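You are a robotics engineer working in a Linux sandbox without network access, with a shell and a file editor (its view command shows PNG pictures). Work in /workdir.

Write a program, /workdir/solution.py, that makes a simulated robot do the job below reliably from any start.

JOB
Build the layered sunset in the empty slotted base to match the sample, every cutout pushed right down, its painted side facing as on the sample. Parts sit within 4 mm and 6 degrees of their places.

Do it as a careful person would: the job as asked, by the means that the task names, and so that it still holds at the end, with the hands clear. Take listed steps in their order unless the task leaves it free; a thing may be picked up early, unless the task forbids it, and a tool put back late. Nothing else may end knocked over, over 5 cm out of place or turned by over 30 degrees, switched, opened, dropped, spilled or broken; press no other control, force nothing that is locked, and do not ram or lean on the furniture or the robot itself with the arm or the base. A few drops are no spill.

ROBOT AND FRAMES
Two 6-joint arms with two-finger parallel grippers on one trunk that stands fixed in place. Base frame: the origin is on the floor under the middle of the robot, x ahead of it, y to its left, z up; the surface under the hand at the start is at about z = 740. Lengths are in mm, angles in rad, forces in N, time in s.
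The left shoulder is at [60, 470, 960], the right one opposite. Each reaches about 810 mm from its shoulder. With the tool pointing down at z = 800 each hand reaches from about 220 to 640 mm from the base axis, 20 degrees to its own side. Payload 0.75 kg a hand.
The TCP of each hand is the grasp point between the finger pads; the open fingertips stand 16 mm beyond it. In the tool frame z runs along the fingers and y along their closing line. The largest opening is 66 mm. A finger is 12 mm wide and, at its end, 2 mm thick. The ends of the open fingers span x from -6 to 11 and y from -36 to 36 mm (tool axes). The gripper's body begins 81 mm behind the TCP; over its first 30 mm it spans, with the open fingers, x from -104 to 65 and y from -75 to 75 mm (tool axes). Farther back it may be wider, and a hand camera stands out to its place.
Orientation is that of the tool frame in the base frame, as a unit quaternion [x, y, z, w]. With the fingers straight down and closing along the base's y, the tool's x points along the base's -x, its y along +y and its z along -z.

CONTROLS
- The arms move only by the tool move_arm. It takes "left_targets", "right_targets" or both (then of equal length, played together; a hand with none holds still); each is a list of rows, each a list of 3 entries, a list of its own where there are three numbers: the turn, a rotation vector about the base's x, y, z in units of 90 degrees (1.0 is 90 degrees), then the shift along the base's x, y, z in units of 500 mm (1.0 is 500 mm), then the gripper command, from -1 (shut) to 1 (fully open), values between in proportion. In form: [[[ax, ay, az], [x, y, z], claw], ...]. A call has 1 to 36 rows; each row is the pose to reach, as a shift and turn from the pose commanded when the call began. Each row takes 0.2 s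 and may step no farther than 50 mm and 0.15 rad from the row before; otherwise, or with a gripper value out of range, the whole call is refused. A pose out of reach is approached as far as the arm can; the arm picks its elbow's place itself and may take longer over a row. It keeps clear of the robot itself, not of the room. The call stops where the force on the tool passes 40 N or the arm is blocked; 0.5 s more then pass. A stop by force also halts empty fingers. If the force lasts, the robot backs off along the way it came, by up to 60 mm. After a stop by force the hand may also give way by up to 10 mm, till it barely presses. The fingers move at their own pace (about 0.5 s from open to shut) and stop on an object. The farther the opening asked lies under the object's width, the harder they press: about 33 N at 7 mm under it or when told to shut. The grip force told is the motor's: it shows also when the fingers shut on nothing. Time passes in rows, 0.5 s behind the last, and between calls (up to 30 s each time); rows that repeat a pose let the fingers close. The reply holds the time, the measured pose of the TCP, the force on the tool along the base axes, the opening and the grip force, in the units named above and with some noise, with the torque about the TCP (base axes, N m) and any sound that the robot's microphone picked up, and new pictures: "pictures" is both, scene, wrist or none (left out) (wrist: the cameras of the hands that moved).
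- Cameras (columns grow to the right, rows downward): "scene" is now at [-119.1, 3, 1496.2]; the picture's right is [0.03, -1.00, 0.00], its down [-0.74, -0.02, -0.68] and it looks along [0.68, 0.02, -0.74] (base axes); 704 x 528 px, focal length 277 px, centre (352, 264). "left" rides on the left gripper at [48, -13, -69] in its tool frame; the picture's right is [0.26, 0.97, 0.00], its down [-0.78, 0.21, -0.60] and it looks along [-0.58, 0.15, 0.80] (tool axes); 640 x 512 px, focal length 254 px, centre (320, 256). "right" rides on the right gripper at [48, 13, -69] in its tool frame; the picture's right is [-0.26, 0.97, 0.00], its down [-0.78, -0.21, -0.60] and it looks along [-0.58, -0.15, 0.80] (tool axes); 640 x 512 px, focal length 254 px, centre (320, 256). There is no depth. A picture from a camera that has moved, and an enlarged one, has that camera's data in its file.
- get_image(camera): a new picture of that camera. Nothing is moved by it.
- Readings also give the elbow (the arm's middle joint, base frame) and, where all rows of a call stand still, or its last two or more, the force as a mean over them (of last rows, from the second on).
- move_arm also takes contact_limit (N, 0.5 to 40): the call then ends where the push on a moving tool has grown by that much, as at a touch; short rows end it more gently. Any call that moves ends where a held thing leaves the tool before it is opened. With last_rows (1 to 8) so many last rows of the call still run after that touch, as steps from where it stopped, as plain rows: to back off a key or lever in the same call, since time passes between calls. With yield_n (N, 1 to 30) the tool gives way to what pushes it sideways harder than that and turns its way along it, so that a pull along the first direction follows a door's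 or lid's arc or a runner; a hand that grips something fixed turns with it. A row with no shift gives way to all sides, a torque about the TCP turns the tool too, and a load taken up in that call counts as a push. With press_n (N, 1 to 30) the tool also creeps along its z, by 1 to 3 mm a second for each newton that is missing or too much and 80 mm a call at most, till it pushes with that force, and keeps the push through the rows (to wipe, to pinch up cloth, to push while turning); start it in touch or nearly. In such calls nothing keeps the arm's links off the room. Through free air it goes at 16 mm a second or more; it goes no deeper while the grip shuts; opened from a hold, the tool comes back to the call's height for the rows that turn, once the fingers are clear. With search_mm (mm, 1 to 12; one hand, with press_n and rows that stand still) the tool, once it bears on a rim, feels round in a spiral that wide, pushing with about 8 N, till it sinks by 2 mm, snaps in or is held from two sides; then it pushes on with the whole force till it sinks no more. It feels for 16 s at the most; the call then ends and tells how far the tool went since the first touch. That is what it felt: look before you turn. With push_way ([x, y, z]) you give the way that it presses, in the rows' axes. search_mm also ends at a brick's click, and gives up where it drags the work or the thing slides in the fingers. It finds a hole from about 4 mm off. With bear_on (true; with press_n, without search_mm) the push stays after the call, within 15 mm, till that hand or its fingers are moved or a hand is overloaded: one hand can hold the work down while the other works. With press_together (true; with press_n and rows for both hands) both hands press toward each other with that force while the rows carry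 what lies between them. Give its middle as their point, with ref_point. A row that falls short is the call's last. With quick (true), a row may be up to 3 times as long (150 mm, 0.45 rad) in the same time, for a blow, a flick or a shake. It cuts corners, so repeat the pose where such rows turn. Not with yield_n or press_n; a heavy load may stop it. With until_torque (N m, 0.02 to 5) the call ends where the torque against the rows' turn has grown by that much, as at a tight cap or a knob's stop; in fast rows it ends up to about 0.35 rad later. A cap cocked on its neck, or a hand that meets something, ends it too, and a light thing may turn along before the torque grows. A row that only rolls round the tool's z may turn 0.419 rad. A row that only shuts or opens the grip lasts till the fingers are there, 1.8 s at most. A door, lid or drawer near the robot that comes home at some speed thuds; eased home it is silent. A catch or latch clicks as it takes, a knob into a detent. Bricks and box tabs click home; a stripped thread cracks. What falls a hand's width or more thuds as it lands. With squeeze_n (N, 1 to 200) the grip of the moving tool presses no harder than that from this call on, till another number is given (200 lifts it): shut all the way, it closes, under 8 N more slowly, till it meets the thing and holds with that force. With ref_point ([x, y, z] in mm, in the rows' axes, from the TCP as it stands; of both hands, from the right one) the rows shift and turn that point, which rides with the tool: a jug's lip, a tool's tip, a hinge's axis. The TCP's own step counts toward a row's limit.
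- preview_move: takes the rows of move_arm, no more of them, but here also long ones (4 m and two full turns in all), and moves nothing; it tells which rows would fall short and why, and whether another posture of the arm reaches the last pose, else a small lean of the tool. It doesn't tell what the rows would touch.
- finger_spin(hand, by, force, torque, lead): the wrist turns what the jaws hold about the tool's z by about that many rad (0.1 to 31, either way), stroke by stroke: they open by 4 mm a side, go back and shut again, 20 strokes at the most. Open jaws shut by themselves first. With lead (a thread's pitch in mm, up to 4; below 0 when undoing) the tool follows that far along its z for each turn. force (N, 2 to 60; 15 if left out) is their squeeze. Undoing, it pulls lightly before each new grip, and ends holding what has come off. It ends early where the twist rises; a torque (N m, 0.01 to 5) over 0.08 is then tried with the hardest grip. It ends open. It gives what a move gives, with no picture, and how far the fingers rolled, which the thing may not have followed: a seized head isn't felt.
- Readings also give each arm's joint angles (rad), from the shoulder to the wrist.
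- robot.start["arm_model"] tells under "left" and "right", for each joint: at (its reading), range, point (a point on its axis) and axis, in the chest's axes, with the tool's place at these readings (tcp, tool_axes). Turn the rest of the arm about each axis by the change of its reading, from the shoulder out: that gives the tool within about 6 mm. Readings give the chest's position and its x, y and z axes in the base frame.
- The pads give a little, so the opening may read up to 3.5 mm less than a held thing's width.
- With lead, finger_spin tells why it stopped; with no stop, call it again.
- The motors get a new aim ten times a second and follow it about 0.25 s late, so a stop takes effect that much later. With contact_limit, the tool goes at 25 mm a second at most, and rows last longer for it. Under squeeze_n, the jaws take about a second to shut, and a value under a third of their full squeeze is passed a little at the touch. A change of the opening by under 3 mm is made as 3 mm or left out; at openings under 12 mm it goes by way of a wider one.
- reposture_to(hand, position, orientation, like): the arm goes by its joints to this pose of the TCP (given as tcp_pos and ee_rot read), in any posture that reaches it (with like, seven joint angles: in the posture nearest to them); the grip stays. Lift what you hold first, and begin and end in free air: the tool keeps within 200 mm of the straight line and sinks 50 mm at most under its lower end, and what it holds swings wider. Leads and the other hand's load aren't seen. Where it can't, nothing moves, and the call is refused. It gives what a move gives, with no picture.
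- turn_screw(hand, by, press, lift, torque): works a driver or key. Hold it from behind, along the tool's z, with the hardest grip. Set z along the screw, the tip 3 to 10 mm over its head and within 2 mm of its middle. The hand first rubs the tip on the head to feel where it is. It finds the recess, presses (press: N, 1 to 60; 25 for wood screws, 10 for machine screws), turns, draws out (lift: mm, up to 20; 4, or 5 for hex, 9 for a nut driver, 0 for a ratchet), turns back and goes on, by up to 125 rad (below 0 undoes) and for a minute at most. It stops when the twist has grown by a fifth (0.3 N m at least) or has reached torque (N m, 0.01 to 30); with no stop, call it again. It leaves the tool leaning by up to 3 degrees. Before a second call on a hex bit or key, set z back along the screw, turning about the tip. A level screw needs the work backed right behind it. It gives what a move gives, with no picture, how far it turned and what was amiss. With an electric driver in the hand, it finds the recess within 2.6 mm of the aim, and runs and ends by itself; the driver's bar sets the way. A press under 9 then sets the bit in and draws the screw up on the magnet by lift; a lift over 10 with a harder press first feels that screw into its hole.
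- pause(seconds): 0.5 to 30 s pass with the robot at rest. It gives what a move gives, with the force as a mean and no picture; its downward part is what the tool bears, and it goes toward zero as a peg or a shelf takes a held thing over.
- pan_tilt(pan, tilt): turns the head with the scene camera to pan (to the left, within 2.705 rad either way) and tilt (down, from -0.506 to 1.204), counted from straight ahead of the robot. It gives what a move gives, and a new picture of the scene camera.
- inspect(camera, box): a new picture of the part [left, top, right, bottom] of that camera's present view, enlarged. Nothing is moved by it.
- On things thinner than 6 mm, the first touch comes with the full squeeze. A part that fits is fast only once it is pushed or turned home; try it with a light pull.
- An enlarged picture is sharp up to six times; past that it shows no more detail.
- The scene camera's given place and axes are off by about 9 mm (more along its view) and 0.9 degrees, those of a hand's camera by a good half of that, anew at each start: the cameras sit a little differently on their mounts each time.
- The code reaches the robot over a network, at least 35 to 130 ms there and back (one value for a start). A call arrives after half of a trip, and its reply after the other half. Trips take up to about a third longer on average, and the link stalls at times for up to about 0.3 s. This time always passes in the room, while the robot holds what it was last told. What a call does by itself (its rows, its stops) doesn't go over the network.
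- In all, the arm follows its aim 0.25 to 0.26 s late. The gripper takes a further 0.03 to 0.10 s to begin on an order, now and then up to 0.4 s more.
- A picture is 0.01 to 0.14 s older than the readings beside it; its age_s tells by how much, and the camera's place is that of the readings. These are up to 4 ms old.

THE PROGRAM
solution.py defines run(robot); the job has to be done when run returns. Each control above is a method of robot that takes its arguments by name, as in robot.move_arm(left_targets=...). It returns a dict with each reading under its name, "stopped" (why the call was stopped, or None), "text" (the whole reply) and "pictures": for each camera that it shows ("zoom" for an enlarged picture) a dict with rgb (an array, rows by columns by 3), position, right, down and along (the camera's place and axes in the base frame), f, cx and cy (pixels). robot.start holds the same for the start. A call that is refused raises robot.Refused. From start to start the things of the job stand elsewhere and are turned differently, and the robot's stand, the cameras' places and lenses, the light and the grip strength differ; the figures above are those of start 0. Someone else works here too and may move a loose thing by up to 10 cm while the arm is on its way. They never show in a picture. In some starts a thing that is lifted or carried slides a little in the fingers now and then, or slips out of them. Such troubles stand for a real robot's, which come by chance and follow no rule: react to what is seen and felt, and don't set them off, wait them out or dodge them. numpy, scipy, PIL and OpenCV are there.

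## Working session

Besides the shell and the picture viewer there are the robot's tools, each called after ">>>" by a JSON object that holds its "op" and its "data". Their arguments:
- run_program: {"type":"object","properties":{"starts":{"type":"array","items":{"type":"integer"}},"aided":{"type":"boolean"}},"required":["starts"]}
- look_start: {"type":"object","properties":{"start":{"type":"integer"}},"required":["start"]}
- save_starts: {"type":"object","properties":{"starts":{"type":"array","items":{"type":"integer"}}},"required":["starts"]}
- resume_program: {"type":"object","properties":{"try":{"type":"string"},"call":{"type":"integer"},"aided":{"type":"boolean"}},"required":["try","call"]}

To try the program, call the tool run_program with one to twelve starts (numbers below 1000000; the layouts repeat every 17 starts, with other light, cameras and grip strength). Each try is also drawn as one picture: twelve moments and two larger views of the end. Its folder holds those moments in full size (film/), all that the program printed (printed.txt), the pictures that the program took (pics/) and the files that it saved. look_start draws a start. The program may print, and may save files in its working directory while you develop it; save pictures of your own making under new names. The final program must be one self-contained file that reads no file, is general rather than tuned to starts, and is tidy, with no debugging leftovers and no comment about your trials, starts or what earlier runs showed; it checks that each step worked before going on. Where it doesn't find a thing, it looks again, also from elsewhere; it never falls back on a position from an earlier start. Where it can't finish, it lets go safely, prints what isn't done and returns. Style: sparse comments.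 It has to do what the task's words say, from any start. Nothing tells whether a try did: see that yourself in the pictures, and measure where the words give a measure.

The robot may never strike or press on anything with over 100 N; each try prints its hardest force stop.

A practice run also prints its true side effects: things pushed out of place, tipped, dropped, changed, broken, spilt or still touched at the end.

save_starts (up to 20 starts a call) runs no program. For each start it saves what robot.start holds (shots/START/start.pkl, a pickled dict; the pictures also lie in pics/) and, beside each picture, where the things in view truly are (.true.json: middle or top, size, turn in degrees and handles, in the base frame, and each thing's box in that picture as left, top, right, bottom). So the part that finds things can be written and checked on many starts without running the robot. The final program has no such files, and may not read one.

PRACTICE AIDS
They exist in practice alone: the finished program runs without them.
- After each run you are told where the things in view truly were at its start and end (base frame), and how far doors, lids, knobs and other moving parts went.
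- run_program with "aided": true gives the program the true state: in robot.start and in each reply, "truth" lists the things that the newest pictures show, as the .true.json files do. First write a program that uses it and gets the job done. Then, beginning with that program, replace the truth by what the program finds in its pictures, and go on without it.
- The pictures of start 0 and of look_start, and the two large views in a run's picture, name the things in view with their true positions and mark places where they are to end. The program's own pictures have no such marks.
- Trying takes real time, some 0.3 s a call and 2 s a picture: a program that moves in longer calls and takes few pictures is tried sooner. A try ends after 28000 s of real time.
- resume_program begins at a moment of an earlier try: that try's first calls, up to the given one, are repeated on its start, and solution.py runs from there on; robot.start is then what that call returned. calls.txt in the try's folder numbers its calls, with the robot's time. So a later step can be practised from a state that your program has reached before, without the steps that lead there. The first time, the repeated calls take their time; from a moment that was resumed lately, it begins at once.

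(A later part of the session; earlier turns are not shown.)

```bash
cd /workdir/runs/038_start0; n=$(grep -n "does not go into" log.txt | head -1 | cut -d: -f1); s=$(head -$n log.txt | grep -n "^FETCH" | tail -1 | cut -d: -f1); sed -n "${s},${n}p" log.txt | grep -v " miss \| piece \|sight " | cut -c1-170 | head -90
```

```text
FETCH lighthouse left hold [ 0.  0. 52.] z [0.62, 0.0, -0.79] D 398 cpu 23
    GRASP [ 0.7 -0.4 -0.1] [2.4, -0.4, 2.5]
 INSERT lighthouse D 550
    scores 0.56 0.61 [-1.1 -0.2  1.8 -0.2  1.2  0.2]
   #70 TAB [[2.4, 3.9, 23.0]] [-0.4 -0.5  0.6] w 5.0 F [1.3, -1.1, 1.5]
    HOVER [[1.0, -1.0, 3.0]]
    HOVER [[0.4, 1.5, 3.3]]
    HOVER [[-0.7, -0.6, 3.0]]
    scores 0.57 0.67 [-2.4 -0.5  2.6 -0.4  2.3  0.4]
   #77 TAB [[-3.2, -0.9, -2.1]] [-0.3  2.1  0. ] w 5.0 F [-1.0, 1.6, 2.4]
    scores 0.56 0.66 [-0.2  0.1 -1.5  0.3 -0.4 -0. ]
   #81 TAB [[-1.3, -0.4, 9.8]] [-0.2  0.1  0.3] w 5.0 F [3.2, -7.9, -2.8]
    HOVER [[-0.4, -0.8, 3.9]]
    HOVER [[-0.1, -0.7, 2.6]]
    scores 0.65 0.66 [-0.4 -0.1  0.4  0.   0.2  0.1]
   #84 TAB [[3.0, -1.5, 2.6]] [-0.  -0.6 -0.5] w 5.0 F [-3.5, 4.2, 7.9]
    scores 0.53 0.64 [-0.2 -0.1  2.5 -0.1 -0.2  0.1]
   #88 TAB [[-0.8, 0.5, 14.1]] [ 0.1  0.1 -0.3] w 5.0 F [1.2, -2.2, -2.7]
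    HOVER [[0.4, -0.5, 5.4]]
    scores 0.63 0.67 [-1.  -0.1  0.3 -0.1  0.8  0.1]
   #90 TAB [[4.2, -1.3, 2.9]] [-0.  -1.  -0.4] w 5.0 F [-1.7, 5.3, 7.2]
    scores 0.55 0.64 [-0.9 -0.3  2.7 -0.3  0.7  0.1]
   #94 TAB [[-1.1, -0.4, 16.0]] [-0.1  0.6 -0.3] w 5.0 F [1.7, -4.6, -2.3]
    HOVER [[2.4, 0.8, 4.2]]
    HOVER [[2.1, -0.1, 3.1]]
    scores 0.66 0.68 [-0.5 -0.1  0.3 -0.1  0.4  0.1]
   #97 TAB [[4.8, -0.4, 3.1]] [ 0.  -0.9 -0.2] w 5.0 F [-3.7, 8.3, 7.2]
    scores 0.53 0.64 [-0.4 -0.2  2.8 -0.2  0.3  0.1]
   #101 TAB [[-1.7, 0.5, 15.7]] [ 0.   0.7 -0.1] w 5.0 F [1.7, -4.7, -3.1]
    HOVER [[-1.7, 1.0, 3.8]]
    HOVER [[-1.7, 1.2, 4.4]]
    HOVER [[-0.8, 1.1, 3.8]]
    HOVER [[-2.2, 0.9, 3.7]]
    HOVER [[-0.5, -0.0, 5.9]]
    scores 0.67 0.66 [-0.3 -0.   0.1 -0.   0.4  0.1]
   #107 TAB [[3.0, -0.8, 3.0]] [ 0.1 -1.  -0.2] w 5.0 F [-0.1, 2.0, 8.0]
    scores 0.53 0.63 [-0.1 -0.2  2.6 -0.2 -0.   0.1]
   #111 TAB [[-0.8, 1.2, 11.9]] [ 0.3  0.6 -0.5] w 5.0 F [0.2, 0.4, -3.3]
    HOVER [[-0.6, 1.4, 3.2]]
    scores 0.59 0.66 [-2.1 -0.3  0.  -0.2  2.1  0.1]
   #116 TAB [[1.2, 0.8, 3.3]] [ 0.   1.3 -0.1] w 5.0 F [-1.6, 3.9, 7.7]
    scores 0.51 0.65 [-0.5 -0.2  3.  -0.3  0.5  0.1]
   #120 TAB [[-0.2, 0.7, 17.4]] [-0.2  0.8  0.3] w 5.0 F [4.0, -7.9, -2.5]
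    HOVER [[1.4, -1.6, 5.1]]
    HOVER [[0.6, -1.0, 3.0]]
    scores 0.67 0.64 [-0.4 -0.1  0.2 -0.1  0.5  0. ]
   #123 TAB [[3.8, -1.5, 2.9]] [ 0.  -0.9 -0.4] w 5.0 F [0.2, 1.0, 6.6]
    scores 0.51 0.65 [-0.3 -0.2  2.9 -0.1 -0.   0.1]
   #127 TAB [[-2.2, -0.5, 15.0]] [ 0.   0.6 -0.1] w 5.0 F [-0.2, -0.7, -2.8]
    HOVER [[3.5, 2.2, 4.0]]
    HOVER [[3.9, 0.6, 4.5]]
    HOVER [[3.4, -0.0, 3.2]]
    scores 0.67 0.67 [ 0.   0.  -0.1  0.   0.1 -0. ]
   #131 TAB [[6.3, -0.0, 3.3]] [ 0.2 -1.1 -0.1] w 5.0 F [0.1, 0.5, 6.5]
    scores 0.51 0.65 [-0.  -0.2  2.8 -0.2  0.   0. ]
   #135 TAB [[-1.8, -0.1, 13.3]] [ 0.   0.7 -0.2] w 5.0 F [2.3, -5.2, -1.4]
    HOVER [[-2.2, 0.9, 5.0]]
    HOVER [[-0.4, 0.5, 3.7]]
    HOVER [[-2.4, 0.7, 3.6]]
    scores 0.59 0.66 [-2.4 -0.3  0.1 -0.3  2.8  0.2]
   #142 TAB [[-1.3, 0.7, 3.4]] [ 0.6  1.7 -0. ] w 5.0 F [-1.3, 2.5, 7.3]
    scores 0.46 0.63 [ 0.1 -0.1  3.  -0.1 -0.   0.1]
   #146 TAB [[-0.7, 0.7, 14.9]] [0.1 0.5 0.2] w 5.0 F [4.4, -7.5, -3.7]
    HOVER [[0.1, 0.9, 3.5]]
    HOVER [[0.5, 0.7, 3.5]]
    HOVER [[0.7, 1.4, 4.0]]
    scores 0.60 0.65 [-1.1 -0.1  0.2 -0.1  0.7  0.1]
   #150 TAB [[3.8, 1.1, 3.4]] [-0.3 -1.  -0.4] w 5.0 F [-1.1, 2.9, 7.9]
    scores 0.51 0.62 [-1.4 -0.4  3.1 -0.3  1.   0.2]
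   #154 TAB [[-3.8, 1.2, 14.9]] [-0.1  1.3 -0. ] w 5.0 F [0.2, -0.7, -2.8]
    HOVER [[-0.0, -1.2, 2.9]]
    HOVER [[-1.9, -2.7, 4.2]]
    HOVER [[0.9, -2.1, 3.8]]
    scores 0.63 0.64 [-0.2 -0.   0.1  0.   0.   0. ]
   #158 TAB [[2.7, -2.1, 2.9]] [ 0.4 -0.6  0.1] w 5.0 F [-4.1, 7.6, 8.0]
    scores 0.49 0.64 [-0.1 -0.1  2.4 -0.1 -0.   0.1]
   #162 TAB [[-0.4, -0.1, 15.7]] [ 0.1  0.5 -0.1] w 5.0 F [1.5, -7.2, -2.6]
    HOVER [[0.9, -0.3, 4.2]]
    scores 0.65 0.64 [-0.2 -0.   0.3  0.  -0.1  0. ]
   #164 TAB [[3.9, -0.3, 2.8]] [-0.1 -1.1 -0.4] w 5.0 F [-0.6, 0.4, 6.9]
TROUBLE #165 the lighthouse does not go into its slot
```

```bash
cd /workdir/runs; grep -h "^  scene" 03*/log.txt | awk '{print $NF}' | sort -n | uniq -c | awk '{printf "%s:%s ", $2,$1}'; echo; grep -H "^  scene" 03*/log.txt | awk '$NF<0.62' | cut -d/ -f1,2 | sort | uniq -c | head -40
```

```text
0.27:1 0.28:1 0.31:2 0.32:1 0.33:1 0.34:2 0.35:1 0.36:2 0.37:2 0.38:1 0.39:2 0.42:2 0.44:1 0.49:3 0.5:4 0.51:1 0.52:3 0.53:1 0.54:1 0.56:3 0.58:1 0.59:1 0.64:1 0.66:1 0.69:1 0.7:3 0.71:3 0.73:3 0.74:3 0.75:4 0.76:9 0.77:20 0.78:31 0.79:22 0.8:29 0.81:28 0.82:32 0.83:31 0.84:45 0.85:33 0.86:54 0.87:49 0.88:23 0.89:35 0.9:32 0.91:17 0.92:26 0.93:17 0.94:31 0.95:19 0.96:13 0.97:10 0.98:9 0.99:32 1.0:30 
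      1 038_start1/log.txt:  scene block 1 0.27
      1 038_start1/log.txt:  scene block 1 0.28
      2 038_start1/log.txt:  scene block 1 0.31
      1 038_start1/log.txt:  scene block 1 0.32
      1 038_start1/log.txt:  scene block 1 0.33
      1 038_start1/log.txt:  scene block 1 0.34
      1 038_start1/log.txt:  scene block 1 0.35
      2 038_start1/log.txt:  scene block 1 0.36
      2 038_start1/log.txt:  scene block 1 0.37
      1 038_start2/log.txt:  scene block 2 0.34
      1 038_start2/log.txt:  scene block 2 0.38
      2 038_start2/log.txt:  scene block 2 0.39
      1 038_start2/log.txt:  scene block 2 0.42
      1 038_start2/log.txt:  scene block 2 0.44
      2 038_start2/log.txt:  scene block 2 0.49
      4 038_start2/log.txt:  scene block 2 0.5
      1 038_start2/log.txt:  scene block 2 0.51
      3 038_start2/log.txt:  scene block 2 0.52
      1 038_start2/log.txt:  scene block 2 0.53
      1 038_start2/log.txt:  scene block 2 0.54
      3 038_start2/log.txt:  scene block 2 0.56
      1 038_start2/log.txt:  scene block 2 0.58
      1 038_start2/log.txt:  scene block 2 0.59
      1 038_start9/log.txt:  scene base 0.42
      1 038_start9/log.txt:  scene base 0.49
```

```bash
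cd /workdir/dev; cat ov.py; ls /workdir/runs/038_start0/o0[6-8]*; sed -n '/^FETCH lighthouse/,/#84 TAB/p' /workdir/runs/038_start0/log.txt | head -60 | cut -c1-170; python3 ov.py 038_start0 70 77 84 88
```

```text
import sys,glob,cv2,numpy as np
d=glob.glob('/workdir/runs/'+sys.argv[1])[0];ims=[]
for n in sys.argv[2:]:
    for f in sorted(glob.glob('%s/o%03d*.jpg'%(d,int(n)))):
        im=cv2.resize(cv2.imread(f),(560,448),interpolation=cv2.INTER_AREA);cv2.putText(im,f.split('/')[-1],(5,20),0,.7,(0,0,255),2);ims.append(im)
c=3 if len(ims)>4 else 2
while len(ims)%c: ims.append(ims[0]*0)
cv2.imwrite('/workdir/pics/t.png',np.vstack([np.hstack(ims[i:i+c]) for i in range(0,len(ims),c)]))
/workdir/runs/038_start0/o060l.jpg
/workdir/runs/038_start0/o063l.jpg
/workdir/runs/038_start0/o064l.jpg
/workdir/runs/038_start0/o065l.jpg
/workdir/runs/038_start0/o066l.jpg
/workdir/runs/038_start0/o069l.jpg
/workdir/runs/038_start0/o070l.jpg
/workdir/runs/038_start0/o074l.jpg
/workdir/runs/038_start0/o076z.jpg
/workdir/runs/038_start0/o077z.jpg
/workdir/runs/038_start0/o078l.jpg
/workdir/runs/038_start0/o080z.jpg
/workdir/runs/038_start0/o081z.jpg
/workdir/runs/038_start0/o084l.jpg
/workdir/runs/038_start0/o085l.jpg
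/workdir/runs/038_start0/o087z.jpg
/workdir/runs/038_start0/o088z.jpg
FETCH lighthouse left hold [ 0.  0. 52.] z [0.62, 0.0, -0.79] D 398 cpu 23
  #64 l n29 miss [ 0.1  2.3 -0.5] [ 2  2 -5 10  4 -4] [ 1 -1  1 -1  1  1] 
   #64 sight block 1 0.93 n694 [ 0.5 -0.3  0.4 -0.  -0.1 -0. ]
  #65 l n6 miss [ 0.5  0.  -0.8] [-2  6 -7  6  5  2] [-1  1  1 -1 -1  1] 
   #65 sight block 1 0.94 n858 [-0.4  0.  -0.   0.  -0.   0. ]
  #66 l n6 miss [-0.4  0.8 -0.3] [  0  -2   2   4  -3 -10] [ 1  1  1 -1 -1  1] 
   #66 sight block 1 0.93 n850 [-0.1 -0.1  0.2  0.  -0.1 -0. ]
    GRASP [ 0.7 -0.4 -0.1] [2.4, -0.4, 2.5]
  #68 l n6 miss [-0.7 -0.3 -1.3] [ 1  3  3 -4 -1  1] [ 0 -1 -1  1  1 -1] 
 INSERT lighthouse D 550
  #69 l n31 miss [-2.6 -1.6  2.8] [-5 -2 -5 -2  5  1] [-1  1 -1  1 -1 -1] 
   #69 sight base 0.94 n108 [ 0.1 -0.3 -0.4 -0.1  0.  -0.1]
  #70 l n16 miss [4.5 1.5 4.6] [ 7 -7  1  3 -1 -6] [ 1  1  1  1 -1 -1] 
   #70 sight base 0.93 n285 [-0.2 -0.  -0.2 -0.   0.  -0.1]
   #70 piece lighthouse 0.83 n106 [-0.  -0.1  0.  -0.3  0.  -0. ]
   #70 piece lighthouse 0.86 n108 [-0.1 -0.2  1.8 -0.5  1.2  0.1]
    scores 0.56 0.61 [-1.1 -0.2  1.8 -0.2  1.2  0.2]
   #70 TAB [[2.4, 3.9, 23.0]] [-0.4 -0.5  0.6] w 5.0 F [1.3, -1.1, 1.5]
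  #71 l n3 miss [-0.3 -1.4 -0.4] [-2  4 -5  5 -1 -4] [-1  1  1  1 -1 -1] 
    HOVER [[1.0, -1.0, 3.0]]
  #72 l n3 miss [ 1.3  0.7 -0.2] [2 0 0 2 0 0] [ 1  1  1  1 -1 -1] 
    HOVER [[0.4, 1.5, 3.3]]
  #73 l n3 miss [-0.9  0.1 -0.5] [ -3  -1   3   8   0 -11] [-1  1  1  1 -1 -1] 
    HOVER [[-0.7, -0.6, 3.0]]
  #74 l n5 miss [-0.6 -0.2  2.4] [ 0 -6  5 -1 -3  4] [ 1  1  1  1 -1 -1] 
   #74 sight base 0.95 n329 [ 0.1 -0.2  0.2 -0.   0.1  0. ]
   #74 piece lighthouse 0.82 n100 [-0.  -0.1  0.  -0.3  0.  -0.1]
   #74 piece lighthouse 0.89 n107 [-0.3 -0.1  2.6 -0.3  2.3  0.3]
    scores 0.57 0.67 [-2.4 -0.5  2.6 -0.4  2.3  0.4]
    SIDE right 0.64 board 0.96 piece 0.00 n0 [ 0. -0.  0. -0. -0.  0.]
    SIDE None 0.33 board 0.91 piece 0.00 n0 [ 0.  0.  0.  0. -0.  0.]
   #77 TAB [[-3.2, -0.9, -2.1]] [-0.3  2.1  0. ] w 5.0 F [-1.0, 1.6, 2.4]
  #78 l n3 miss [-0.4  0.7 -4.7] [ 0  8 -2 -4  2 -2] [-1 -1  1  1 -1 -1] 
   #78 sight base 0.95 n313 [-0.2  0.1  0.  -0.   0.  -0. ]
   #78 piece lighthouse 0.83 n104 [-0.1 -0.  -0.  -0.4  0.   0.1]
   #78 piece lighthouse 0.90 n115 [-0.6 -0.2 -1.5 -0.1 -0.3  0.1]
    scores 0.56 0.66 [-0.2  0.1 -1.5  0.3 -0.4 -0. ]
    SIDE right 0.66 board 0.97 piece 0.00 n0 [ 0.  0.  0. -0.  0. -0.]
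    SIDE None 0.33 board 0.90 piece 0.00 n0 [ 0.  0.  0. -0.  0. -0.]
   #81 TAB [[-1.3, -0.4, 9.8]] [-0.2  0.1  0.3] w 5.0 F [3.2, -7.9, -2.8]
  #82 l n3 miss [-0.8 -0.2  0.4] [-2 -2  3  3 -1 -5] [ 0  1  1  1 -1 -1] 
    HOVER [[-0.4, -0.8, 3.9]]
  #83 l n3 miss [-0.8 -0.5 -0.9] [-2  1  2  5 -4 -2] [ 1  1  1  1 -1 -1] 
    HOVER [[-0.1, -0.7, 2.6]]
  #84 l n4 miss [ 0.6 -2.8  9.6] [  0 -11  -7 -11   3  17] [ 1  1  1  1 -1 -1] 
   #84 sight base 0.95 n314 [ 0.1 -0.  -0.1 -0.   0.   0. ]
   #84 piece lighthouse 0.88 n113 [-0.1 -0.   0.   0.1  0.  -0. ]
   #84 piece lighthouse 0.88 n113 [-0.3 -0.1  0.4  0.1  0.2  0.1]
    scores 0.65 0.66 [-0.4 -0.1  0.4  0.   0.2  0.1]
   #84 TAB [[3.0, -1.5, 2.6]] [-0.  -0.6 -0.5] w 5.0 F [-3.5, 4.2, 7.9]
```

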